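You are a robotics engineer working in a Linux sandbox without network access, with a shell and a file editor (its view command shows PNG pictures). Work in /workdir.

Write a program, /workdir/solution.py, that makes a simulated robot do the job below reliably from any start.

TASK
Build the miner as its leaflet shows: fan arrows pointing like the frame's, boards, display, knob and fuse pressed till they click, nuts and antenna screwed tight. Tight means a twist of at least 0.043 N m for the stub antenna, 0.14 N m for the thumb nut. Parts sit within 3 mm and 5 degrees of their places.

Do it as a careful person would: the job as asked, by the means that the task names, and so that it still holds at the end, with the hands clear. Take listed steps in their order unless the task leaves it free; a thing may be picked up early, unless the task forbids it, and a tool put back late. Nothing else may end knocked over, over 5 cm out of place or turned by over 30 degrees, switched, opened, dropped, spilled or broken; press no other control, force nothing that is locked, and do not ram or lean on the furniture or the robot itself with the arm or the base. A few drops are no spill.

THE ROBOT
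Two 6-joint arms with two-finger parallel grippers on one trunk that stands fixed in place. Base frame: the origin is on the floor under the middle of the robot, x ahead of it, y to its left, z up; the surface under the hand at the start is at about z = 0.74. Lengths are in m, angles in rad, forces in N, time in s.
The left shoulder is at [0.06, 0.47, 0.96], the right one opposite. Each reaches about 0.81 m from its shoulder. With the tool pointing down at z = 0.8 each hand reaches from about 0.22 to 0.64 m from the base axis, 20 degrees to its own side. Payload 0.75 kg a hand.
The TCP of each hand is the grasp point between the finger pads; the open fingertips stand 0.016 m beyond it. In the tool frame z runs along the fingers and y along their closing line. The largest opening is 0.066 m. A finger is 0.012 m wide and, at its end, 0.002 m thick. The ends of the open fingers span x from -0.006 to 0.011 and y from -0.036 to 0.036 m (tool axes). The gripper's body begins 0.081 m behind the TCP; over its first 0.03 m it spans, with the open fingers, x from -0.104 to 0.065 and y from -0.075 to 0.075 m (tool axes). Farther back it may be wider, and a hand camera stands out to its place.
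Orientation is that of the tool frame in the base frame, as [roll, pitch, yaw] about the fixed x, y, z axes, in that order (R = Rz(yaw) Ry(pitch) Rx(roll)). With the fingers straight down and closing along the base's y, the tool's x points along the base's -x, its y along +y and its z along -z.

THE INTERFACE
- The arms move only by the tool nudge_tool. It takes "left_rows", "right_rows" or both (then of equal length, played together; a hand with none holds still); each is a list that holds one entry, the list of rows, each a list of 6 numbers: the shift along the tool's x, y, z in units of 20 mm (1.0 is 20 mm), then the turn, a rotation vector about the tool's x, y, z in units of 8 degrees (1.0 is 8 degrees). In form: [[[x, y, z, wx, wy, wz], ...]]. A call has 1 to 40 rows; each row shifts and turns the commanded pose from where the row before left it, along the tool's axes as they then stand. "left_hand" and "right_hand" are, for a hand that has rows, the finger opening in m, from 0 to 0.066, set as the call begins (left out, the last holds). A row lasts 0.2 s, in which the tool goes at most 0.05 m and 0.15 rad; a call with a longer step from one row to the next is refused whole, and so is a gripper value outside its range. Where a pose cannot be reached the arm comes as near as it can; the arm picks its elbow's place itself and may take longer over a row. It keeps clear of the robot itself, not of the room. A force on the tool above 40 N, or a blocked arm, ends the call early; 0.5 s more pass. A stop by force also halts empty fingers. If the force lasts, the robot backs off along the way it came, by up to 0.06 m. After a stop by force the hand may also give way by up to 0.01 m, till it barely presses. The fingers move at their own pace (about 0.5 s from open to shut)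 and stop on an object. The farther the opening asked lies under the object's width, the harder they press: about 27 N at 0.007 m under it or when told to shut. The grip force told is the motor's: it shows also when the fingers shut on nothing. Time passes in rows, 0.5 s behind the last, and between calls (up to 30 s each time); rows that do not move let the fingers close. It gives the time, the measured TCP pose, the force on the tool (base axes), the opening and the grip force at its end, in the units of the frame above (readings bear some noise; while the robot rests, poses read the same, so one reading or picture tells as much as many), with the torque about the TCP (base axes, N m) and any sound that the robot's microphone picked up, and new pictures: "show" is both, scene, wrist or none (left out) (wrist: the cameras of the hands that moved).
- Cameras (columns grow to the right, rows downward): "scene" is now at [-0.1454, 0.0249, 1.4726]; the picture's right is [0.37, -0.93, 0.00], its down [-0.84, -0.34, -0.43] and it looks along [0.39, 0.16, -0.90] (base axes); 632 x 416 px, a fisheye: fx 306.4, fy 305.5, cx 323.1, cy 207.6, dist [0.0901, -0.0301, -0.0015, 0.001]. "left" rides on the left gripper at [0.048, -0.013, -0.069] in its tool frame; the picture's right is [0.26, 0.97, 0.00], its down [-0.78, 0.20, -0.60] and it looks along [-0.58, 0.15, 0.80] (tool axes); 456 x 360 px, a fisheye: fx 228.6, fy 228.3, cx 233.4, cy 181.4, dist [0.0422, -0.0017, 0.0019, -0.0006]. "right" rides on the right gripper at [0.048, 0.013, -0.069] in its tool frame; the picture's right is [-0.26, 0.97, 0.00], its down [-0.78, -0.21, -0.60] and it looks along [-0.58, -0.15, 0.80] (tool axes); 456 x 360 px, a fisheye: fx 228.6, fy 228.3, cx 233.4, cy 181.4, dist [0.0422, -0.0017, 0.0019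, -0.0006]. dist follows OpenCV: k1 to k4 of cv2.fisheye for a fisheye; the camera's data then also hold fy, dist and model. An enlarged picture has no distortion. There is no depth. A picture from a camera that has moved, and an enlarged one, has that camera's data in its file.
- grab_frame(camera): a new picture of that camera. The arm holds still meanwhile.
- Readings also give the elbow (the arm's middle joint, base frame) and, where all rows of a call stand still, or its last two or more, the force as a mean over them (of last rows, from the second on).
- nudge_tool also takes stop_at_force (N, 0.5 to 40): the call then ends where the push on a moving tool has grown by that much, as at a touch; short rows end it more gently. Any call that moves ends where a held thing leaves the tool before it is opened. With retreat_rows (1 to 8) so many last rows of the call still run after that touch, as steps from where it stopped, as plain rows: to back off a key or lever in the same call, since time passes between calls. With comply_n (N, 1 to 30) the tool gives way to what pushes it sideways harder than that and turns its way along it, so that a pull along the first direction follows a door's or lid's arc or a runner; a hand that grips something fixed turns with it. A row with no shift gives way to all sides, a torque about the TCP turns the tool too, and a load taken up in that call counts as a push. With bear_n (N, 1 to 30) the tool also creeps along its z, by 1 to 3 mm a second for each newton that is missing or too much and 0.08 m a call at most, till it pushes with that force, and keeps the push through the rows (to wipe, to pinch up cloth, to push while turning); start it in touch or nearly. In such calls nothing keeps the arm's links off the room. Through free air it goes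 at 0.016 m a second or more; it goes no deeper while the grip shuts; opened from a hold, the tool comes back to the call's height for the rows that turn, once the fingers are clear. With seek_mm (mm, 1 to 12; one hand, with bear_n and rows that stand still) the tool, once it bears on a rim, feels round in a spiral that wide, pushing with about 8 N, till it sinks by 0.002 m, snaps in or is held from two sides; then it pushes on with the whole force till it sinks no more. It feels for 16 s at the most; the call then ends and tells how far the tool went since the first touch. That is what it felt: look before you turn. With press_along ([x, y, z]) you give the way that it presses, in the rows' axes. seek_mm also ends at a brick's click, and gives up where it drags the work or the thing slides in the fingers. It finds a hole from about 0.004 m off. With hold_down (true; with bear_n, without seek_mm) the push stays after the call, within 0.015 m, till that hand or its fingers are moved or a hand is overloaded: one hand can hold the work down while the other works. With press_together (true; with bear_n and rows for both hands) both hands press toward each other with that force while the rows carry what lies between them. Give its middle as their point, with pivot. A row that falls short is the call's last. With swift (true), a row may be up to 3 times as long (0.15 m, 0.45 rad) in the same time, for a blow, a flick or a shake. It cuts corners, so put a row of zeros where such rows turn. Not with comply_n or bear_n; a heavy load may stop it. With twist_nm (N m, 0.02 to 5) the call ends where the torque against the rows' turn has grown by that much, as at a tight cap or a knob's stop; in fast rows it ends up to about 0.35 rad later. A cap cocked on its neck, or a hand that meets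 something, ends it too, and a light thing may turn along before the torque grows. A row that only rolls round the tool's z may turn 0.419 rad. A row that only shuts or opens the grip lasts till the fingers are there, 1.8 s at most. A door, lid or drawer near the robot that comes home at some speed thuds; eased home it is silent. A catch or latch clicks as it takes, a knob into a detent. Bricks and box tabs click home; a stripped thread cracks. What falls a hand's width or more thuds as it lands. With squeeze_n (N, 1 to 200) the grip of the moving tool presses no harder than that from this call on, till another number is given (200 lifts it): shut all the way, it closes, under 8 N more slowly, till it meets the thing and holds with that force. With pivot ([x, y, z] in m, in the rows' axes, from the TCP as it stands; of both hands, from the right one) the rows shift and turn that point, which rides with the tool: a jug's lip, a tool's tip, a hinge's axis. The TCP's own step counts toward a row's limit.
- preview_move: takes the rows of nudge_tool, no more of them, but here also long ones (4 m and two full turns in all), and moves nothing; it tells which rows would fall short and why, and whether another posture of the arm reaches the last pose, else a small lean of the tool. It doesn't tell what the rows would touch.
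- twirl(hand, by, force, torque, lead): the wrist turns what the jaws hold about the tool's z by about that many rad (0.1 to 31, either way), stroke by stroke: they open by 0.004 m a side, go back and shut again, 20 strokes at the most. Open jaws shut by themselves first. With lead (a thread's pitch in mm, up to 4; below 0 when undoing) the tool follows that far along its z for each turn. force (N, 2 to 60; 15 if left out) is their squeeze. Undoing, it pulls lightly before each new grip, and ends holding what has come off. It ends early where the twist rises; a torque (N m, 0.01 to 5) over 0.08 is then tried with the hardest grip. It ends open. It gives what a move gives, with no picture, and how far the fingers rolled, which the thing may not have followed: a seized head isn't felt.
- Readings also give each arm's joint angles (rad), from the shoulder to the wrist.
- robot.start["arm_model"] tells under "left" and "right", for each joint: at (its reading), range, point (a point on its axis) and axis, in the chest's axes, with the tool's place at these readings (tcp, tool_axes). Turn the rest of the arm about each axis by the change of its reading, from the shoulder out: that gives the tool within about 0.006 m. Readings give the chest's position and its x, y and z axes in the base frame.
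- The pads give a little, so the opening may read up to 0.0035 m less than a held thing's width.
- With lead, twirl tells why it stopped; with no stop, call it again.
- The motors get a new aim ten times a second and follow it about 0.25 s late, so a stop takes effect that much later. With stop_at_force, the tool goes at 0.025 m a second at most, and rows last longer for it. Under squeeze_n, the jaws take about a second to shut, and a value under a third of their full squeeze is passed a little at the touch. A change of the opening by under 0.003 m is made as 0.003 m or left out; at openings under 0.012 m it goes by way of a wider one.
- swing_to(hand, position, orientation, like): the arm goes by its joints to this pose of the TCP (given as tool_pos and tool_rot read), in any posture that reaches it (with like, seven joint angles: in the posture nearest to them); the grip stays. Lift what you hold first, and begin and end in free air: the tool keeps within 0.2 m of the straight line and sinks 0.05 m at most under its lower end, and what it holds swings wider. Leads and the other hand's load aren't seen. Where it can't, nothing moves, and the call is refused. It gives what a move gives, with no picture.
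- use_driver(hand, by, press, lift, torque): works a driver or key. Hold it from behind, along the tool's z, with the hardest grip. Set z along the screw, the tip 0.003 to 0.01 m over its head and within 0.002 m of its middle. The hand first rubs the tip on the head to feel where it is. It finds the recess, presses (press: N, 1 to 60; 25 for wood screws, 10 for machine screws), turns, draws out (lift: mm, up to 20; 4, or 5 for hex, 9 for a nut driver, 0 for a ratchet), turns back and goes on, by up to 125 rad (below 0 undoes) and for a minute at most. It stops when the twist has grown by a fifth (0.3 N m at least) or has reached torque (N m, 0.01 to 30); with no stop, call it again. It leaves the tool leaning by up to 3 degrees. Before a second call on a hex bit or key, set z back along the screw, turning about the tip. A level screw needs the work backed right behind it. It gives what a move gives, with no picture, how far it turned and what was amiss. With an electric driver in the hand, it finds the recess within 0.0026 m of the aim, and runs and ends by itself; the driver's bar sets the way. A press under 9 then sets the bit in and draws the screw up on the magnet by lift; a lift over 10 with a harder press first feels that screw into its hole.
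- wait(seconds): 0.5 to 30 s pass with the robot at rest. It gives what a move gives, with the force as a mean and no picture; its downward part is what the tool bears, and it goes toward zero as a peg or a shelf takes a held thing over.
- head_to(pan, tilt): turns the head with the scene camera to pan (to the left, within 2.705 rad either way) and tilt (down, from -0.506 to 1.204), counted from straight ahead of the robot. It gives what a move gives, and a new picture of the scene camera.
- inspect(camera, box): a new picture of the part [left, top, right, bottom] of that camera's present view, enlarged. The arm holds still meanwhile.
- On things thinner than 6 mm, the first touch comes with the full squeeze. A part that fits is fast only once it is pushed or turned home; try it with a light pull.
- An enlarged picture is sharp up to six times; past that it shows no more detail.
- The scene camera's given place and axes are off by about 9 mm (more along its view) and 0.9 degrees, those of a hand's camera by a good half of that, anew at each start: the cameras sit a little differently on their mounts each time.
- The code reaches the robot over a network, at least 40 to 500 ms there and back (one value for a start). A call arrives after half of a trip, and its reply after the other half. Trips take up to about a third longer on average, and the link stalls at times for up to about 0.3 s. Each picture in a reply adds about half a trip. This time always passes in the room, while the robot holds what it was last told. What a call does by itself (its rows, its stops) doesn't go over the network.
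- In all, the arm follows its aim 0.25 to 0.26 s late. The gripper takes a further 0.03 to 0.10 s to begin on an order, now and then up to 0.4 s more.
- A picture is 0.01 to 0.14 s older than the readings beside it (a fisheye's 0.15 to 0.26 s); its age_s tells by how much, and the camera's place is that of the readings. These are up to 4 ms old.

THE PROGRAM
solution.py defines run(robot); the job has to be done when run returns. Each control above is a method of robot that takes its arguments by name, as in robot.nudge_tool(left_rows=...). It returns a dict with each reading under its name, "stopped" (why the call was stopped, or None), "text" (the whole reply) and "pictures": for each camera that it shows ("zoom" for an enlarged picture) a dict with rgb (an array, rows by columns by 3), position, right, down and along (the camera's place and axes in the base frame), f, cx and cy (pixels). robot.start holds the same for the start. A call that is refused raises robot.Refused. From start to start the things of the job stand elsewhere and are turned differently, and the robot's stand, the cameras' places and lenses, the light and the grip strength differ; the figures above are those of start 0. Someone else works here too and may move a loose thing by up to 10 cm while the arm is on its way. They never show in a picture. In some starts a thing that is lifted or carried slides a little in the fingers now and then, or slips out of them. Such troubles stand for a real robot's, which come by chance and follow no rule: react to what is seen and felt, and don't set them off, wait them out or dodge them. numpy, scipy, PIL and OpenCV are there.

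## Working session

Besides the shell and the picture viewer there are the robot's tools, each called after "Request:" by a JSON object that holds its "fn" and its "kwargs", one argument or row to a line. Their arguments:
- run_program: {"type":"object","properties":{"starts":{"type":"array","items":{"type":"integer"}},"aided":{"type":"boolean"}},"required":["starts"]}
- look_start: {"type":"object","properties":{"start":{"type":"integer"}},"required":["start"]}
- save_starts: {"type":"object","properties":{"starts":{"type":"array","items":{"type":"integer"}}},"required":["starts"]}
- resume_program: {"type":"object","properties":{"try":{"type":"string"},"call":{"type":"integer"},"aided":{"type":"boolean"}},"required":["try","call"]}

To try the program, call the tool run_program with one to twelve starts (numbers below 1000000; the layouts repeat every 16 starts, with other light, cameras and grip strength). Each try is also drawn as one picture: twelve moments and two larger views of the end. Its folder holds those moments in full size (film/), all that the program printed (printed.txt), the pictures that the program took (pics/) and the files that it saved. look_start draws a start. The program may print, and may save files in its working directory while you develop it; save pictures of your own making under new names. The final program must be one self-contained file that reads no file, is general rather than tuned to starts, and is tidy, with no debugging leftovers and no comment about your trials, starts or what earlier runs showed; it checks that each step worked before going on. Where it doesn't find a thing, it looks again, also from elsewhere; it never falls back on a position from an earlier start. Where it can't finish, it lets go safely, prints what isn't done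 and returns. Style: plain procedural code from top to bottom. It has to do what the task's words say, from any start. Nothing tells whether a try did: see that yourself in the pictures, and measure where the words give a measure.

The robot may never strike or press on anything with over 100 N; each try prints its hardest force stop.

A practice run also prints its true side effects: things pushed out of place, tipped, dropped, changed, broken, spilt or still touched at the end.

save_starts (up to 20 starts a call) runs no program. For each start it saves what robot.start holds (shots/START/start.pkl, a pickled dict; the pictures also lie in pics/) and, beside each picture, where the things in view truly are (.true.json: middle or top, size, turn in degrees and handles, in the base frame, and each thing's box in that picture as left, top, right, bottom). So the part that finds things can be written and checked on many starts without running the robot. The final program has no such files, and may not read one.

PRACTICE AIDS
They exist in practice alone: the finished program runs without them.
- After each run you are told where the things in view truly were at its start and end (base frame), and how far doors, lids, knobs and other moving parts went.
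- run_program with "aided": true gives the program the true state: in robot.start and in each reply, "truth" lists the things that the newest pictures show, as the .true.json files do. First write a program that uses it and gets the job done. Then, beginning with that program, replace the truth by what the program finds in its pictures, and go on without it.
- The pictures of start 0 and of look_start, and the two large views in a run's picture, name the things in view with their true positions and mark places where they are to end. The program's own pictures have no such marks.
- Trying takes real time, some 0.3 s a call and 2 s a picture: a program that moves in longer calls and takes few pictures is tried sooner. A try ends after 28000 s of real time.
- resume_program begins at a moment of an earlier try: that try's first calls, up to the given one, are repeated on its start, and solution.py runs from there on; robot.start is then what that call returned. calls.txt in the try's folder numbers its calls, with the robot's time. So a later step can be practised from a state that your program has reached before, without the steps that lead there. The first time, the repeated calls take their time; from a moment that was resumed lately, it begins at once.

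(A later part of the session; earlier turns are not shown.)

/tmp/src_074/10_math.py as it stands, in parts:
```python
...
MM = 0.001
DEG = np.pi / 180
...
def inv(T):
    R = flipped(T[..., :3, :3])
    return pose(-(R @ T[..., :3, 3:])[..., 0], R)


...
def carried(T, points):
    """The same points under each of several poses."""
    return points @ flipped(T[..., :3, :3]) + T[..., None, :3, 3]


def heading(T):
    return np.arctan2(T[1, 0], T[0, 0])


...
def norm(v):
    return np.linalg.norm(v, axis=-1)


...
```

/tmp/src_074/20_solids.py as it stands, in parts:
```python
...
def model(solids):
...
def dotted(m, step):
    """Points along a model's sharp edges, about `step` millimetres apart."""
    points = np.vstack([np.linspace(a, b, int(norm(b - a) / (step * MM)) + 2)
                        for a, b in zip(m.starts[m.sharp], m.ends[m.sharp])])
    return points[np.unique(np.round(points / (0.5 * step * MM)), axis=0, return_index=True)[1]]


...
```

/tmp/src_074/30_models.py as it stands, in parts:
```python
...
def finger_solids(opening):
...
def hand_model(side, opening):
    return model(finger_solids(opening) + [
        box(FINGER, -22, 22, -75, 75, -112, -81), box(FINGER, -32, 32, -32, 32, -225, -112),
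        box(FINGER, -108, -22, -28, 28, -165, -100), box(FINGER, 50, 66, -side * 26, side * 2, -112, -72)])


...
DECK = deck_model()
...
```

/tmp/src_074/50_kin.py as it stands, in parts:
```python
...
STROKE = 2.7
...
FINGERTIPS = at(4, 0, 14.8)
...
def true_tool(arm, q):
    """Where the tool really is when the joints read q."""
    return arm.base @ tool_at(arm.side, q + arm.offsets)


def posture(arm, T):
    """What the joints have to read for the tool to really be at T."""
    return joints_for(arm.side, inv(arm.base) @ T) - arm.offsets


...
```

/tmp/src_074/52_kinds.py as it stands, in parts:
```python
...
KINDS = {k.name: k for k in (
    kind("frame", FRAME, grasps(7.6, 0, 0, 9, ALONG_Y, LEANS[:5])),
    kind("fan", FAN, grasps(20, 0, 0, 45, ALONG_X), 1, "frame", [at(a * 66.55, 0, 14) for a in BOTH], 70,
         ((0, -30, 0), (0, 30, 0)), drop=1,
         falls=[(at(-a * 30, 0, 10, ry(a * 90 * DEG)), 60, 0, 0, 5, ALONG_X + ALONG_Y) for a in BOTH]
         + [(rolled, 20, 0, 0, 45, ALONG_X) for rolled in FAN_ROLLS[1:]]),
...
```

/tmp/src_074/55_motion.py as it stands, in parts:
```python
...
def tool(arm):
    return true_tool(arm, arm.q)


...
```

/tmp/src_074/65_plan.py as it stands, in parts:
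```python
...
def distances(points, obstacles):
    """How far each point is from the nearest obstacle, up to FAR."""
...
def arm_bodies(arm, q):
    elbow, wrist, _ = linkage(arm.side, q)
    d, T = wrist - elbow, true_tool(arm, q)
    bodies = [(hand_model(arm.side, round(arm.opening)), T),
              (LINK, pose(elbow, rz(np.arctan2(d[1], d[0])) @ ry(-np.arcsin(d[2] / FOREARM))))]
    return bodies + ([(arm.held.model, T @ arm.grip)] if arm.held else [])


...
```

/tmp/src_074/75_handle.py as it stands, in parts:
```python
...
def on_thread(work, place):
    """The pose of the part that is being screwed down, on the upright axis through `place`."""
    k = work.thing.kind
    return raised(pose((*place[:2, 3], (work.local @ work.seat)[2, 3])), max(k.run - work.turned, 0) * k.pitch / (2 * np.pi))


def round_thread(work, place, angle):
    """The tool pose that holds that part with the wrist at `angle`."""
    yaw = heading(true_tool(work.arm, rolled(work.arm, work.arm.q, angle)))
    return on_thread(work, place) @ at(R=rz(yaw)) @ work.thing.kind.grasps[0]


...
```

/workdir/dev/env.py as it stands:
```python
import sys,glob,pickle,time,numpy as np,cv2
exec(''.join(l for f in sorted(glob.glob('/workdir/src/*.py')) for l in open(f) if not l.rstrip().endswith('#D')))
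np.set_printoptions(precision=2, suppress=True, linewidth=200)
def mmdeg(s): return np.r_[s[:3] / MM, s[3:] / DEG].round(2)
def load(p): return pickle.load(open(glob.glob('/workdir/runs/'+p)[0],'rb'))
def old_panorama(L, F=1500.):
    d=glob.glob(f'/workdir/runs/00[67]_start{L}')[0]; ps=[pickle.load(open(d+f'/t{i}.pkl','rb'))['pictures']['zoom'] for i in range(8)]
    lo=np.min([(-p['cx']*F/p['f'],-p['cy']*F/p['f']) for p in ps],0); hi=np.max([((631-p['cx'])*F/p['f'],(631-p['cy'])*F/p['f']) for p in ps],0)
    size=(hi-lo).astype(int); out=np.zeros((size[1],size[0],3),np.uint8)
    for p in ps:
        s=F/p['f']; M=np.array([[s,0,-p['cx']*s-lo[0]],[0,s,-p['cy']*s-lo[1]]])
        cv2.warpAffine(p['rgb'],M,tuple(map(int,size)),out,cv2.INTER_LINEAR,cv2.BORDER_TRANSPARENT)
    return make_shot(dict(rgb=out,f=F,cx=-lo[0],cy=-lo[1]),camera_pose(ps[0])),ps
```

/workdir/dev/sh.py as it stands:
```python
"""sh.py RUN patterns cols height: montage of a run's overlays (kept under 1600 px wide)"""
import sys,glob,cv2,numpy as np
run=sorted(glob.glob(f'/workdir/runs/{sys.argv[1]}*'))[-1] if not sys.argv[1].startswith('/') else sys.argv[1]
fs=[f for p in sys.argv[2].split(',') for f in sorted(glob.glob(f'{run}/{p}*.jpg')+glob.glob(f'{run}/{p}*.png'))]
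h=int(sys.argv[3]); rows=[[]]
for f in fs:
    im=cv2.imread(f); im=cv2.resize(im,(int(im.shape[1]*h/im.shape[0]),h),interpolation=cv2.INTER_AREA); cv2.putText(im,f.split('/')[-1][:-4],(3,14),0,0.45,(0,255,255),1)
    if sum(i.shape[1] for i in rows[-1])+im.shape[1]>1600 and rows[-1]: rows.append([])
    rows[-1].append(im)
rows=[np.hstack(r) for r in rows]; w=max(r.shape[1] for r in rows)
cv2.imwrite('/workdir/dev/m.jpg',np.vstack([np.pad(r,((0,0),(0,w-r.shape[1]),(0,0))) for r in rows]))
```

```bash
cd /workdir && grep -nE "PLAN|TROUBLE|hold down|NO HELPER|turned|nut off|call |FITTED|poked|arrive|locate" runs/074_start126/log.txt | awk -F'[][]' '$2+0>1040 && $2+0<1435' | sed -E 's/^[0-9]+://; s/ +/ /g; s/np.(int|float)64//g' | cut -c1-140 | awk '/turned/{printf "%s ", $3"/"substr($4,1,5)"/"substr($5,1,4); t=1; next} {if(t)print ""; t=0; print}' | head -120
```

```text
28.5/-0.02/18.8 30.3/0.04/18.8 32.1/0.05/18.8 
[1050] locate 0 [-0.74 0.07 -0.26 0.03 -0. -0.01] r:0.71/470/w1.0
[1050] nut off home [ 3.1 -3.47 0.23]
[1060] arrive 0 7.9 5.7
[1063] arrive 1 7.7 5.8
[1065] arrive 2 7.7 5.0
[1068] arrive 3 8.1 4.8
[1070] arrive 4 8.0 5.8
[1073] arrive 5 7.7 2.6
[1075] arrive 6 7.7 2.9
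[1078] arrive 7 7.7 2.9
[1080] arrive 8 7.7 2.9
[1083] arrive 9 7.7 2.3
[1089] locate 0 [ -2.75 -12.61 -0.26 0.02 -0.01 0.01] r:0.45/199/w1.0 s:0.72/91/w1.0
[1089] nut off home [ 9.61 -18.39 0.23]
[1093] arrive 0 -5.6 2.1
[1095] arrive 1 -1.5 0.4
[1098] arrive 2 -0.8 0.1
34.0/0.08/18.4 
[1108] locate 0 [-0.7 -0.02 -0.31 -0.02 -0. 0.01] r:0.60/462/w1.0
[1108] nut off home [ 7.88 -9.2 -0.05]
[1113] arrive 0 8.0 4.9
[1115] arrive 1 7.8 4.5
[1118] arrive 2 7.8 4.1
[1120] arrive 3 7.8 4.0
[1123] arrive 4 5.3 2.7
[1125] arrive 5 -5.5 1.5
[1127] arrive 6 -5.1 2.3
[1129] arrive 7 -3.9 1.6
[1132] arrive 8 -2.8 1.6
[1134] arrive 9 -1.1 0.7
[1138] locate 0 [ 0.02 0.1 0.02 -0. -0. 0. ] r:0.07/432/w1.0 s:0.02/71/w1.0
[1142] locate 0 [-0.4 -0.03 0.16 -0. -0. -0. ] r:0.18/420/w0.9 s:0.03/94/w1.0
[1142] TROUBLE the thumb nut is not on its thread
[1142] checkpoint 0819_trouble call 819
[1164] PLAN fit_part thumb nut right {'grasp': (0)} cost 0.2 [ 0.38 -0.01] []
[1170] locate 0 [-0.12 -0.8 0.44 0.05 -0.09 0.13] r:0.52/578/w1.0
[1170] locate 0 [ 0.05 0.01 0.13 0.04 -0.08 0. ] r:0.52/579/w1.0
[1171] arrive 0 1.9 1.8
[1172] arrive 1 0.5 0.7
[1199] checkpoint 0846_hover call 846
[1202] locate 0 [ 0.18 0.57 -1.64 2.56 -3.98 0.01] l:0.47/151/w0.9 s:0.54/65/w0.8 r:0.65/240/w0.9
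[1202] locate 1 [-1.68 -2. 3.92 0.26 -0.15 -0.14] l:0.33/530/w0.2 s:0.45/600/w0.9 r:0.42/303/w0.9
[1202] locate 0 [ 0.08 0.08 0.17 0.1 -0.1 0.06] l:0.50/153/w1.0 s:0.52/65/w0.9 r:0.66/237/w0.9
[1202] locate 1 [ 0.15 0.26 0.14 0.05 -0.13 -0.05] l:0.23/526/w1.0 s:0.51/600/w0.9 r:0.43/299/w0.9
[1209] arrive 0 -2.3 1.6
[1212] arrive 1 -1.5 1.8
[1215] arrive 2 -2.0 2.1
[1218] arrive 3 -2.2 1.1
[1221] arrive 4 -3.1 1.2
[1225] arrive 5 2.6 0.7
[1228] arrive 6 -0.0 1.1
[1231] arrive 7 -0.2 1.0
[1234] arrive 8 0.5 1.1
[1237] arrive 9 -0.9 0.6
[1242] locate 0 [ 0.6 0.9 -1.75 1.8 -2.45 -0.08] l:0.50/177/w1.0 s:0.62/81/w0.9 r:0.69/248/w0.9
[1242] locate 1 [-1.49 -0.26 3.04 0.16 -0.22 0.37] l:0.29/518/w0.8 s:0.51/600/w0.9 r:0.44/325/w0.8
[1242] locate 0 [-0.17 -0.01 -0.15 0.08 -0.05 -0.02] l:0.50/175/w1.0 s:0.62/81/w1.0 r:0.69/248/w0.9
[1242] locate 1 [ 0.22 0.1 0.5 0.02 -0.28 0.03] l:0.29/504/w0.9 s:0.57/600/w0.9 r:0.45/323/w0.9
[1243] poked 0.7592931725514975 -3.0671890499494427
1.8/0.26/18.4 
[1267] call 876 swing_to stopped (right hand): the held thing left the tool; the commanded pose is now the measured one 
3.6/-0.05/0.0 5.4/0.04/0.0 
[1269] hold down [-75.98 -11.99 4.5 ] [ 0.5 -0. -0.87] 12.370137542029314 80
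[1276] checkpoint 0884_held call 884
[1278] locate 0 [-0.3 -0.18 0.01 0. -0. -0. ] r:0.20/384/w1.0
[1280] locate 0 [-11.73 -14.3 -4.07 0.02 -0.01 0. ] r:0.61/350/w0.3 s:0.00/11/w1.0
[1280] nut off home [-17.16 -10.18 -0.17]
[1285] arrive 0 6.6 2.4
[1286] arrive 1 -1.2 1.0
[1290] call 896 swing_to stopped (right hand): the held thing left the tool; the commanded pose is now the measured one 
7.2/-0.02/0.0 9.0/0.01/0.0 10.8/0.01/0.0 
[1297] locate 0 [-0.09 -0.04 0. 0. -0. -0. ] r:0.09/410/w1.0
[1300] locate 0 [-0.07 0.01 -0. -0. -0. -0. ] r:0.02/472/w1.0 s:0.00/1/w1.0
[1302] locate 0 [ 0. 0. 0. -0. -0. -0.] r:0.00/471/w1.0 s:0.04/46/w1.0
[1302] TROUBLE the thumb nut is not on its thread
[1303] checkpoint 0908_trouble call 908
[1322] PLAN fit_part thumb nut right {'grasp': (0)} cost 0.2 [ 0.36 -0.03] []
[1326] locate 0 [-0.13 0.77 0.11 -0.05 -0.14 2.42] r:0.74/302/w1.0
[1327] locate 0 [ 0.02 -0.01 0.03 -0.05 -0.12 0.44] r:0.74/303/w1.0
[1328] arrive 0 1.0 1.6
[1328] arrive 1 0.7 0.3
[1351] checkpoint 0935_hover call 935
[1354] locate 0 [-1.58 -0.23 -1.87 3.48 -4.28 0.13] l:0.39/112/w1.0 s:0.54/91/w0.9 r:0.71/244/w0.9
[1354] locate 1 [ 0.16 -0.07 0.01 0. -0. -0.01] l:0.14/511/w1.0 s:0.07/600/w1.0 r:0.18/301/w1.0
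[1355] locate 0 [-0. 0.02 0.01 0.12 -0.02 0.05] l:0.40/111/w1.0 s:0.57/91/w1.0 r:0.72/243/w0.9
[1355] locate 1 [-0.12 0.02 -0.02 -0. 0. -0. ] l:0.07/544/w1.0 s:0.07/600/w1.0 r:0.15/334/w1.0
[1355] TROUBLE the deck is not where it was
[1355] checkpoint 0938_trouble call 938
[1405] PLAN fit_part thumb nut right {'grasp': (0)} cost 0.2 [ 0.36 -0.03] []
[1430] call 951 nudge_tool stopped in row 35 (right hand): the held thing left the tool; the commanded pose is now the measured one 
[1430] TROUBLE the thumb nut has slipped from the right hand
[1430] checkpoint 0951_trouble call 951
```

```bash
cd /workdir && grep -nE "PLAN|TROUBLE|hold down|NO HELPER|turned|nut off|call |FITTED|poked|arrive|locate|gripped" runs/074_start126/log.txt | awk -F'[][]' '$2+0>880 && $2+0<1062' | sed -E 's/^[0-9]+://; s/ +/ /g; s/np.(int|float)64//g' | cut -c1-140 | awk '/turned/{printf "%s ", $3"/"substr($4,1,5)"/"substr($5,1,4); t=1; next} {if(t)print ""; t=0; print}' | tail -50; ls runs/074_start126/o*_c7[4-9]*.jpg runs/074_start126/o*_c8*.jpg | xargs -n1 basename | tr '\n' ' '
```

```text
[ 881] locate 0 [-1.02 1.65 -0.18 0.05 0.02 -1.16] r:0.82/298/w1.0
[ 881] locate 0 [-0.03 0.02 -0.06 0.04 0.01 -0.13] r:0.82/298/w1.0
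[ 882] arrive 0 -0.5 1.3
[ 883] arrive 1 0.6 0.6
[ 884] gripped thumb nut 18.6 of 19.8 32.8 [-0.94 0.1 -0.09 0.12 0.16 -0.05]
[ 895] checkpoint 0691_hover call 691
[ 897] locate 0 [ 0.68 0.6 1.07 0.89 -0.83 0.21] l:0.59/89/w0.8 s:0.75/32/w1.0 r:0.66/255/w0.9
[ 897] locate 1 [-0.18 -0.58 0.37 -0.04 0.04 -0.04] l:0.58/600/w1.0 s:0.68/600/w1.0 r:0.77/600/w1.0
[ 897] locate 0 [ 0.03 0.01 0.03 -0.04 -0.28 -0.01] l:0.60/86/w0.7 s:0.74/32/w1.0 r:0.66/255/w0.9
[ 897] locate 1 [-0.02 0.01 0.01 0.01 -0.02 0.01] l:0.59/600/w1.0 s:0.69/600/w1.0 r:0.78/600/w0.9
[ 899] arrive 0 1.5 1.3
[ 900] arrive 1 0.0 0.5
[ 903] locate 0 [ 0.46 0.06 0.43 0.66 -1.99 0.02] l:0.49/117/w0.6 s:0.68/23/w0.9 r:0.68/265/w0.8
[ 903] locate 1 [ 0.02 0.12 1.08 -0.09 0.02 0.1 ] l:0.54/498/w1.0 s:0.70/600/w1.0 r:0.70/536/w0.9
[ 904] locate 0 [-0.14 0.05 -0.06 0.34 0.81 0.12] l:0.50/109/w0.8 s:0.67/21/w0.9 r:0.68/265/w0.9
[ 904] locate 1 [ 0.07 -0.01 0.03 -0.03 -0. -0.03] l:0.53/500/w1.0 s:0.70/600/w1.0 r:0.71/531/w1.0
[ 904] poked 0.3514143865984314 -1.8079913120901239
turned/1.7/0.05 turned/3.4/0.07 turned/5.1/0.06 
[ 922] hold down [-76. -12.01 5.54] [ 0.66 0.24 -0.71] 11.166298759770598 200
[ 941] call 712 nudge_tool None left hand out of reach, approached as far as the arm can: row 3 (row 3: the arm would meet the robot's body;
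[ 941] checkpoint 0712_held call 712
[ 943] locate 0 [-0.46 -0.09 -0.23 0.02 0. 0. ] r:0.71/466/w1.0
[ 943] nut off home [-0.04 0.32 3.7 ]
turned/6.9/0.06 turned/8.7/0.04 turned/10.5/0.01 
[ 963] locate 0 [-0.69 0.74 -0.31 0.03 -0. -0. ] r:0.69/473/w1.0
[ 963] nut off home [ 0.35 -0.39 2.93]
[ 971] arrive 0 0.7 0.6
turned/12.3/0.06 turned/14.1/0.03 turned/15.9/0.06 
[ 984] locate 0 [-0.4 2.53 -0.26 0.03 0. 0.01] r:0.71/477/w1.0
[ 984] nut off home [ 1.79 -2.8 2.29]
[ 991] arrive 0 0.9 0.8
turned/17.7/0.06 turned/19.5/0.06 21.3/0.07/18.4 
[1004] locate 0 [-0.39 3.01 -0.24 0.03 0.01 -0.01] r:0.69/479/w1.0
[1004] nut off home [ 2.35 -2.28 1.63]
[1012] arrive 0 0.5 0.6
23.1/0.06/18.4 24.9/0.05/18.4 26.7/0.07/18.4 
[1029] locate 0 [-1.07 0.5 -0.21 0.04 0. -0.01] r:0.70/473/w1.0
[1029] nut off home [ 2.16 -2.17 0.97]
28.5/-0.02/18.8 30.3/0.04/18.8 32.1/0.05/18.8 
[1050] locate 0 [-0.74 0.07 -0.26 0.03 -0. -0.01] r:0.71/470/w1.0
[1050] nut off home [ 3.1 -3.47 0.23]
[1060] arrive 0 7.9 5.7
o027_c83.jpg o028_c83.jpg o132_c748.jpg o133_c755.jpg o134_c780.jpg o135_c791.jpg o136_c816.jpg o137_c819.jpg o139_c835.jpg o140_c835.jpg o141_c849.jpg o142_c849.jpg o143_c873.jpg o144_c873.jpg o145_c886.jpg o146_c889.jpg 
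```

```bash
cd /workdir && grep -E "call 712" runs/074_start126/log.txt | cut -c1-600; python3 dev/sh.py 074_start126 'o128,o131,o132,o133,o134,o135,o136,o137,o138' 300
```

```text
[ 941]   call 712 nudge_tool None left hand out of reach, approached as far as the arm can: row 3 (row 3: the arm would meet the robot's body; short by 0.004 m and 0.017 rad)
[ 941] checkpoint 0712_held call 712
```

View /workdir/dev/m.jpg

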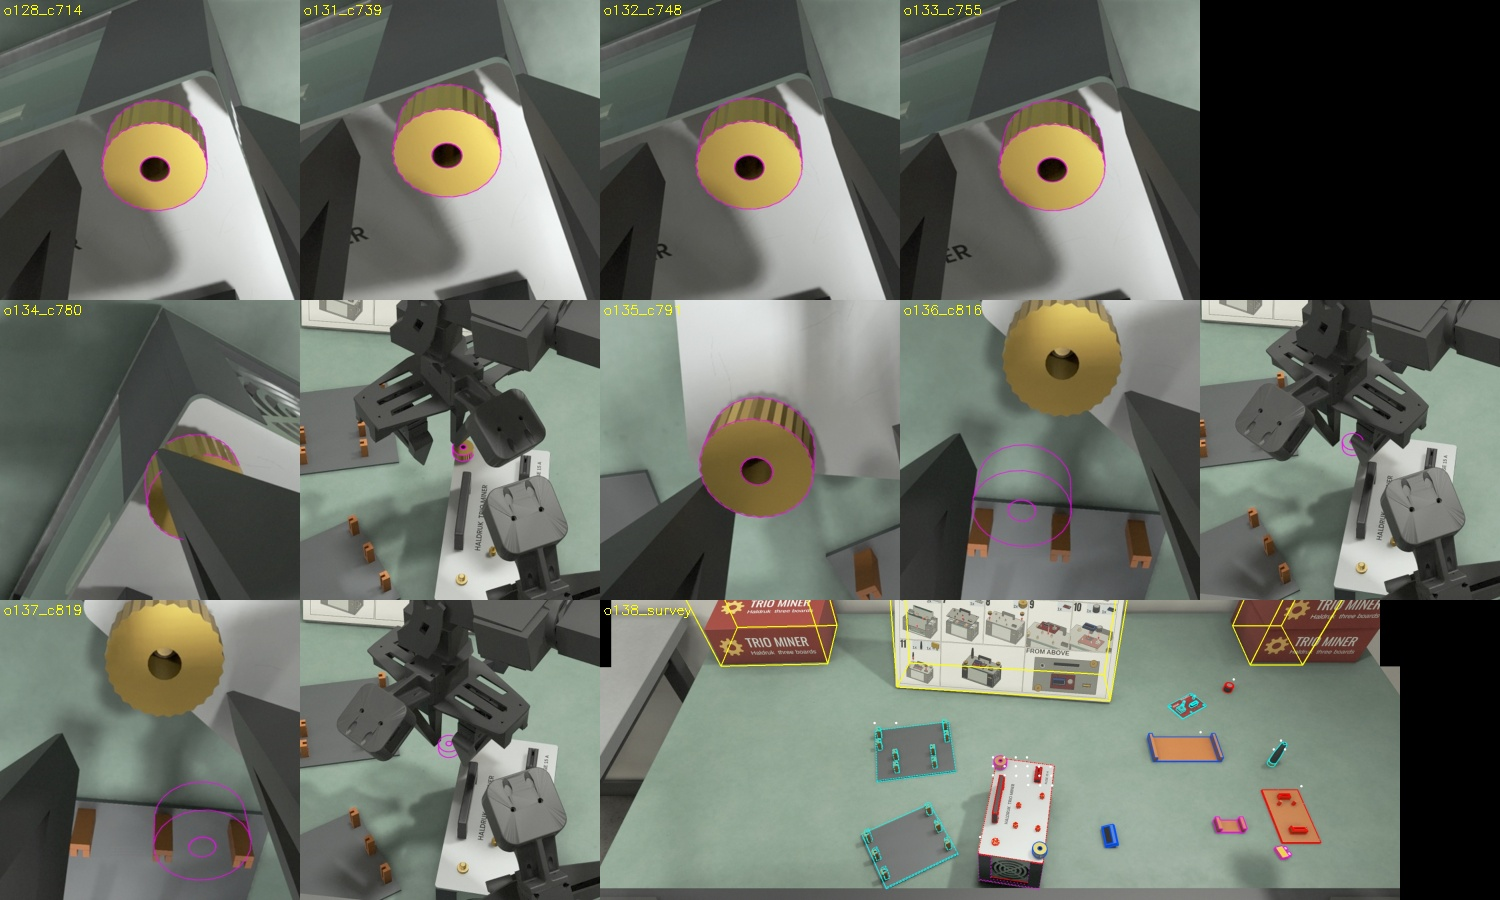

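```bash
cd /workdir && sed -n 712,762p runs/074_start126/calls.txt | awk '{printf "%s:%s(%.1f) ", $1,substr($4,1,5),$2-p; p=$2}'; echo; echo; python3 - <<'EOF'
import glob,re
for d in sorted(glob.glob('/workdir/runs/07[14]_*')):
    rows=[l.split() for l in open(d+'/calls.txt') if l[0].isdigit()]
    t=[float(r[1]) for r in rows]
    long=[(r[0],round(b-a,1)) for r,a,b in zip(rows[1:],t,t[1:]) if r[3]=='swing_to' and b-a>6.5]
    print(d[-12:],len(long),long[:14])
EOF
```

```text
712:nudge(1287.3) 713:nudge(1.2) 714:inspe(0.1) 715:swing(4.8) 716:nudge(1.4) 717:swing(2.1) 718:swing(2.1) 719:swing(2.1) 720:nudge(1.1) 721:inspe(0.1) 722:swing(4.9) 723:swing(0.8) 724:swing(0.8) 725:nudge(1.4) 726:swing(2.1) 727:swing(2.1) 728:swing(2.1) 729:nudge(1.2) 730:inspe(0.0) 731:swing(4.8) 732:swing(0.9) 733:swing(0.8) 734:nudge(1.8) 735:swing(2.1) 736:swing(2.1) 737:swing(2.0) 738:nudge(1.2) 739:inspe(0.1) 740:swing(4.9) 741:swing(0.8) 742:swing(0.8) 743:nudge(1.4) 744:swing(2.1) 745:swing(2.0) 746:swing(2.2) 747:nudge(1.1) 748:inspe(0.1) 749:swing(4.9) 750:nudge(1.3) 751:swing(2.1) 752:swing(2.1) 753:swing(2.1) 754:nudge(1.2) 755:inspe(0.1) 756:swing(4.9) 757:swing(0.8) 758:swing(0.8) 759:swing(0.8) 760:swing(0.8) 761:swing(0.9) 762:swing(0.8) 

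071_start103 0 []
071_start104 0 []
071_start105 0 []
071_start106 0 []
/071_start96 0 []
/071_start98 0 []
074_start112 0 []
074_start114 0 []
074_start121 0 []
074_start123 0 []
074_start124 0 []
074_start126 0 []
```

```bash
cd /workdir && cat > /tmp/t6.py <<'EOF'
exec(open('/workdir/dev/env.py').read())
def log(*a): pass
job=Record(**load('074_start126/cp_0712*')); w=job.work; arm=w.arm; k=KINDS['thumb nut']; w.thing.kind=k
print(arm.offsets/DEG, w.seat[:3,3], heading(w.local)/DEG)
for turned in (10,32):
  w.turned=turned
  for op in (36,32,30):
    home=w.local@w.seat
    q0,q1=(posture(arm,round_thread(w,home,a)) for a in (STROKE,-STROKE))
    q=np.linspace(q0,q1,37); T=true_tool(arm,q)
    dots=dotted(model(finger_solids(op)),1.5)
    handle=model([DECK.solids[1]]); 
    dh=distances(carried(T,dots),[(handle,w.local)]).min(-1)/MM
    P=carried(T,dots); low=P[...,2]<on_thread(w,home)[2,3]+13*MM
    dn=np.where(low,norm(P[...,:2]-home[:2,3]),1).min(-1)/MM-9.9
    print(turned,op,'handle',dh.min().round(1),'nut',dn.min().round(1),'z',np.ptp(T[:,2,3]).round(4))
h=job.arms[0]; print('helper', (inv(w.local)@tool(h)@FINGERTIPS)[:3,3]/MM, h.force)
dots=dotted(hand_model(arm.side,36),6); print('hands',distances(carried(T,dots),arm_bodies(h,h.q)).min()/MM)
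EOF
python3 /tmp/t6.py; for d in runs/074_*; do echo $d; grep -E "nut off home|hold down|NO HELPER" $d/log.txt | sed -E 's/.*nut off home//; s/.*hold down/\n H/; s/ +/ /g' | python3 -c "
import sys,re
for l in sys.stdin:
    v=re.findall(r'-?\d+\.?\d*',l)
    if l.startswith(' H'): print('\n  H',[round(float(x)) for x in v[:2]],end=' ')
    elif len(v)==3: print(f'({float(v[0]):.0f},{float(v[1]):.0f})',end='')
print()"; done
```

```text
[-0.51  0.1  -0.54  2.93 -0.56 -2.51] [0.07 0.04 0.  ] 0.07947274099015258
10 36 handle 4.8 nut 5.7 z 0.0
10 32 handle 6.5 nut 3.7 z 0.0
10 30 handle 7.3 nut 2.7 z 0.0
32 36 handle 3.6 nut 5.7 z 0.0
32 32 handle 5.3 nut 3.7 z 0.0
32 30 handle 6.1 nut 2.7 z 0.0
helper [-75.05 -12.53   5.29] [ 0.2  0.8 14.2]
hands 41.123521664758606
runs/074_start112

  H [76, 12] (-1,-0)(-1,-0)(-1,-0)(-0,0)(-1,-0)(-1,-0)(-1,-1)(-1,-0)(-1,-0)
  H [-76, -12] (1,-1)(1,-0)(1,-0)(1,-0)(1,-0)(1,-1)(1,0)(1,-0)(1,0)
  H [76, -36] (-0,0)(-0,0)(-0,0)(-1,-0)(-1,-1)
runs/074_start114

  H [-76, -12] (-2,-0)(-2,-0)(-2,0)(-2,1)(-2,0)(-2,0)(-1,1)(-2,1)(-2,1)
  H [76, 12] (-0,-2)(1,-3)(0,-3)(1,-3)(1,-3)(1,-3)(0,-5)(1,-5)(-0,-6)(-10,3)
  H [76, -36] (0,0)(-0,-0)(-0,-0)(-1,-1)(-2,-2)
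runs/074_start121

  H [76, 12] (-1,0)(-1,0)(-1,0)(-1,0)(-1,0)(-1,1)(-1,-1)(-2,0)(-2,-0)
  H [-76, -12] (-1,-0)(-1,-0)(-1,-0)(-1,-0)(-1,-0)(-0,-1)(-1,0)(-0,-0)(-0,-0)
  H [76, -36] (-0,0)(-0,1)(-0,1)(-1,2)(-1,1)
runs/074_start123

  H [76, 12] (-0,0)(-0,1)(-0,1)(-1,2)(-1,1)(-1,1)(-1,1)(-1,1)(-1,1)
  H [-76, -12] (0,0)(1,-0)(0,0)(0,-1)(1,-1)(1,-1)(2,-1)(1,-1)(2,-2)(-0,1)(-1,1)(-2,1)(-1,1)(-2,-1)
runs/074_start124

  H [76, 12] (-1,-1)(-2,1)(-1,0)(-2,0)(-2,-0)(-2,0)(-2,1)(-2,0)(-1,0)
  H [-76, -12] (-0,-0)(-0,-0)(0,-0)(0,-1)(1,-1)(0,-1)(0,-2)(0,-2)(-0,-3)
  H [76, -12] (-0,-0)(-0,1)(-1,0)(-2,-0)(-2,-1)
runs/074_start126

  H [76, 12] (-1,-1)(-2,-0)(-2,-1)(-2,-1)(-2,-1)(-2,-0)(-2,-1)(-2,-2)(-1,-4)
  H [-76, -12] (-0,0)(0,-0)(2,-3)(2,-2)(2,-2)(3,-3)(10,-18)(8,-9)
  H [-76, -12] (-17,-10)
```

```bash
cd /workdir && grep -nE "PLAN|TROUBLE|call |FITTED|poked|arrive|descend|gripped|press|lower|grip change" runs/074_start124/log.txt | awk -F'[][]' '$2+0>1760 && $2+0<2130' | sed -E 's/^[0-9]+://; s/ +/ /g; s/np.(int|float)64//g' | cut -c1-170 | head -60; grep -E "PLAN" runs/074_start124/log.txt | awk -F'[][]' '$2+0>2130' | sed -E 's/ +/ /g; s/np.(int|float)64//g' | cut -c1-170; ls runs/074_start124/o*survey.jpg | xargs -n1 basename | tr '\n' ' '; for r in 069_start81 074_start124; do grep -E "PLAN.*fuse|seen fuse" runs/$r/log.txt | head -5 | cut -c1-200; done
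```

```text
[1764] checkpoint 1083_hover call 1083
[1773] grip change [ 0.11 -0.69 0.55 0.03 -1.01 -0.51] on seat [ 0.43 -1.95 20.93 -0.04 -1.14 -0.38]
[1776] arrive 0 3.7 3.3
[1779] arrive 1 3.6 2.6
[1782] arrive 2 3.5 2.0
[1784] arrive 3 3.6 2.0
[1787] arrive 4 3.3 1.2
[1790] arrive 5 3.4 1.7
[1793] arrive 6 3.2 1.9
[1796] arrive 7 3.4 1.8
[1799] arrive 8 3.6 1.6
[1802] arrive 9 3.4 1.6
[1817] grip change [-1.37 -0.1 -0.48 -0.1 6. -0.1 ] on seat [ 1.57 2.2 12.12 0.67 5.64 -0.26]
[1817] poked 2.746435001892099 6.309299569384224
[1825] arrive 0 4.2 1.3
[1828] arrive 1 4.1 1.9
[1831] arrive 2 4.1 1.3
[1833] arrive 3 4.2 1.5
[1837] arrive 4 4.0 1.3
[1840] arrive 5 4.1 1.6
[1842] arrive 6 4.0 1.3
[1845] arrive 7 4.2 1.9
[1848] arrive 8 4.1 1.3
[1850] arrive 9 4.0 1.7
[1864] grip change [-1.12 -0.19 5.33 -0.01 17.47 -0.01] on seat [ 0.82 2.29 18.1 0.87 17.18 -0.14]
[1864] poked 2.5579848474166194 13.669021685726094
[1871] arrive 0 11.7 9.0
[1873] arrive 1 11.2 6.8
[1876] arrive 2 11.1 6.4
[1879] arrive 3 11.9 4.5
[1882] arrive 4 11.8 4.8
[1886] arrive 5 11.9 5.0
[1889] arrive 6 11.8 4.9
[1892] arrive 7 12.2 5.6
[1892] TROUBLE something is in the way of the right hand
[1892] checkpoint 1163_trouble call 1163
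[1918] PLAN fit_part fuse right {'grasp': (0)} cost 0.0 [ 0.39 -0.32] []
[1936] checkpoint 1178_hover call 1178
[1946] grip change [-1.13 0.06 -3.37 0.04 2.7 -0.01] on seat [-1.33 0.51 20.12 0.19 2.47 -0.26]
[1950] arrive 0 11.6 3.7
[1953] arrive 1 9.6 3.2
[1956] arrive 2 9.2 3.1
[1959] arrive 3 9.0 2.5
[1962] arrive 4 8.9 2.5
[1965] arrive 5 9.2 1.7
[1969] arrive 6 9.2 1.6
[1972] arrive 7 8.9 1.5
[1975] arrive 8 8.8 1.6
[1978] arrive 9 9.0 1.5
[1979] TROUBLE something is in the way of the right arm
[1979] checkpoint 1205_trouble call 1205
[2006] PLAN fit_part fuse right {'grasp': (0)} cost 0.0 [ 0.39 -0.32] []
[2024] checkpoint 1220_hover call 1220
[2028] grip change [-0.75 -0.16 -1.49 -0.27 -3.86 -0.02] on seat [ 0.06 -1.24 18.87 -0.19 -3.65 -0.24]
[2032] arrive 0 8.1 3.2
[2035] arrive 1 6.9 4.6
[2038] arrive 2 5.9 4.0
[2041] arrive 3 5.7 3.7
[2043] arrive 4 5.8 2.9
[2046] arrive 5 5.8 2.5
[2354] PLAN fit_part fuse right {'grasp': (0)} cost 0.0 [ 0.39 -0.32] []
[2443] PLAN fit_part fuse right {'grasp': (0)} cost 0.0 [ 0.39 -0.32] []
[2866] PLAN fit_part fuse right {'grasp': (0)} cost 4.5 [ 0.39 -0.32] []
[2935] PLAN fit_part fuse right {'grasp': (0)} cost 4.5 [ 0.39 -0.32] []
o001_survey.jpg o026_survey.jpg o154_survey.jpg o179_survey.jpg o183_survey.jpg o206_survey.jpg o215_survey.jpg o231_survey.jpg o235_survey.jpg [  67]    seen fuse [ 351.99 -439.04  743.45] -99 20 [0.76 0.66 0.86 0.99 0.78]
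[ 240]    seen fuse [ 359.52 -445.68  743.45] -102 20 [0.74 0.65 0.85 0.99 0.79]
[1337] PLAN fuse right grasp 9 cost 1.0 [ 0.36 -0.45] None
[  41]    seen fuse [ 363.82 -316.6   745.95] 121 0 [0.8  0.71 0.9  0.98 0.9 ]
[ 163]    seen fuse [ 388.93 -320.09  745.96] -59 0 [0.76 0.67 0.87 0.99 0.88]
[1736] PLAN fit_part fuse right {'grasp': np.int64(0)} cost 0.0 [ 0.39 -0.32] []
[1918] PLAN fit_part fuse right {'grasp': np.int64(0)} cost 0.0 [ 0.39 -0.32] []
[2006] PLAN fit_part fuse right {'grasp': np.int64(0)} cost 0.0 [ 0.39 -0.32] []
```

```bash
cd /workdir && ls runs/074_start124/o*_c10[6-9]*.jpg runs/074_start124/o*_c11[0-2]*.jpg | xargs -n1 basename | tr '\n' ' '; python3 dev/sh.py 074_start124 'o170,o171,o172,o173,o175,o179' 330
```

```text
o167_c1069.jpg o168_c1069.jpg o169_c1071.jpg o170_c1071.jpg o171_c1086.jpg o172_c1089.jpg o173_c1114.jpg o174_c1117.jpg o175_c1117.jpg 
```

View /workdir/dev/m.jpg

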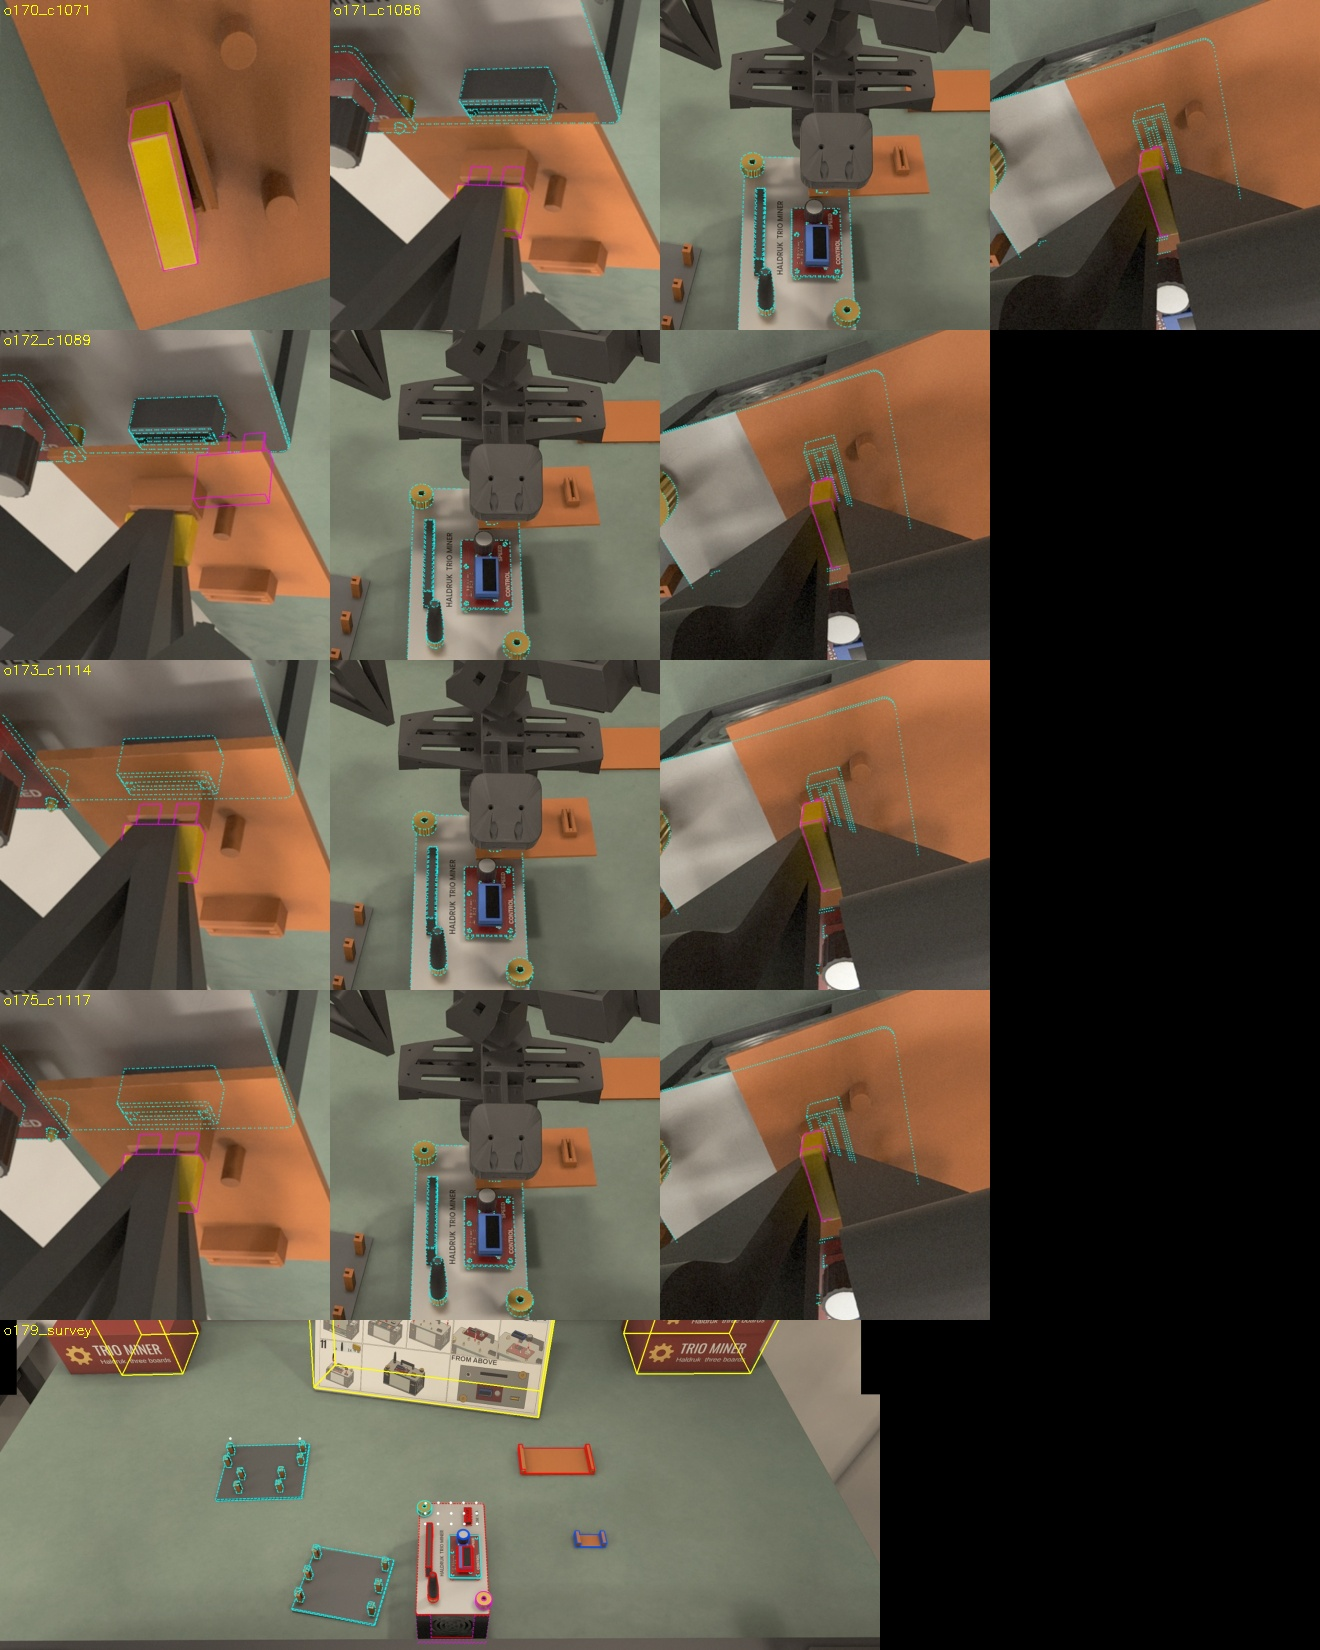

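```bash
cd /workdir && python3 - <<'EOF'
import pickle,cv2,numpy as np
ims=[]
for n,k in ((169,0),(171,0),(171,2),(176,0)):
    d=pickle.load(open(f'runs/074_start124/s{n}.pkl','rb')); im=d['shots'][k]['picture']['rgb']
    ims.append(cv2.resize((255*(im/255.)**0.7).astype(np.uint8),(760,760),interpolation=cv2.INTER_CUBIC)[...,::-1])
cv2.imwrite('dev/m.jpg',np.vstack([np.hstack(ims[:2]),np.hstack(ims[2:])])[::1,::1])
EOF
grep -E "seen (fuse|holder)" runs/074_start124/log.txt runs/069_start81/log.txt runs/068_start60/log.txt runs/064_start44/log.txt runs/065_start49/log.txt| cut -c1-170 | head -20
```

```text
runs/074_start124/log.txt:[  33]    seen holder [ 334.37 -337.04  740.37] 125 0 [0.78 0.64 0.95 1.   0.97]
runs/074_start124/log.txt:[  33]    seen holder [ 509.08 -205.65  740.03] -180 0 [0.48 0.31 0.78 0.96 0.82]
runs/074_start124/log.txt:[  41]    seen fuse [ 363.82 -316.6   745.95] 121 0 [0.8  0.71 0.9  0.98 0.9 ]
runs/074_start124/log.txt:[ 156]    seen holder [ 359.51 -340.39  740.1 ] 124 0 [0.8  0.67 0.95 1.   0.97]
runs/074_start124/log.txt:[ 157]    seen holder [ 536.67 -214.62  740.07] 0 0 [0.49 0.31 0.79 0.95 0.88]
runs/074_start124/log.txt:[ 163]    seen fuse [ 388.93 -320.09  745.96] -59 0 [0.76 0.67 0.87 0.99 0.88]
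runs/069_start81/log.txt:[  54]    seen holder [ 329.25 -418.75  740.39] 67 0 [0.8  0.67 0.95 1.   0.95]
runs/069_start81/log.txt:[  54]    seen holder [ 351.88 -223.99  740.19] 7 0 [0.48 0.25 0.92 0.99 0.79]
runs/069_start81/log.txt:[  67]    seen fuse [ 351.99 -439.04  743.45] -99 20 [0.76 0.66 0.86 0.99 0.78]
runs/069_start81/log.txt:[ 222]    seen holder [ 337.31 -424.85  740.11] 66 0 [0.8  0.68 0.95 1.   0.94]
runs/069_start81/log.txt:[ 222]    seen holder [ 363.15 -233.42  740.06] -173 0 [0.48 0.25 0.93 0.99 0.78]
runs/069_start81/log.txt:[ 240]    seen fuse [ 359.52 -445.68  743.45] -102 20 [0.74 0.65 0.85 0.99 0.79]
runs/068_start60/log.txt:[  55]    seen holder [ 346.41 -354.64  740.47] 124 1 [0.78 0.64 0.96 1.   0.96]
runs/068_start60/log.txt:[  55]    seen holder [ 526.25 -223.25  740.11] 0 0 [0.53 0.33 0.91 0.84 0.84]
runs/068_start60/log.txt:[ 104]    seen fuse [ 377.12 -334.01  746.  ] -59 0 [0.76 0.7  0.85 0.98 0.83]
runs/064_start44/log.txt:[  35]    seen holder [ 356.68 -335.84  740.57] 123 1 [0.73 0.57 0.93 1.   0.98]
runs/064_start44/log.txt:[  35]    seen holder [ 533.39 -214.88  740.07] -1 0 [0.47 0.3  0.75 0.96 0.89]
runs/064_start44/log.txt:[  51]    seen fuse [ 385.7  -316.6   745.92] 122 0 [0.72 0.65 0.81 0.99 0.93]
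runs/064_start44/log.txt:[  51]    seen fuse [ 635.21 -240.91  743.44] -72 20 [0.2  0.27 0.15 1.   0.91]
runs/064_start44/log.txt:[ 142]    seen holder [ 362.77 -339.73  740.05] 124 0 [0.8  0.68 0.95 1.   0.97]
```

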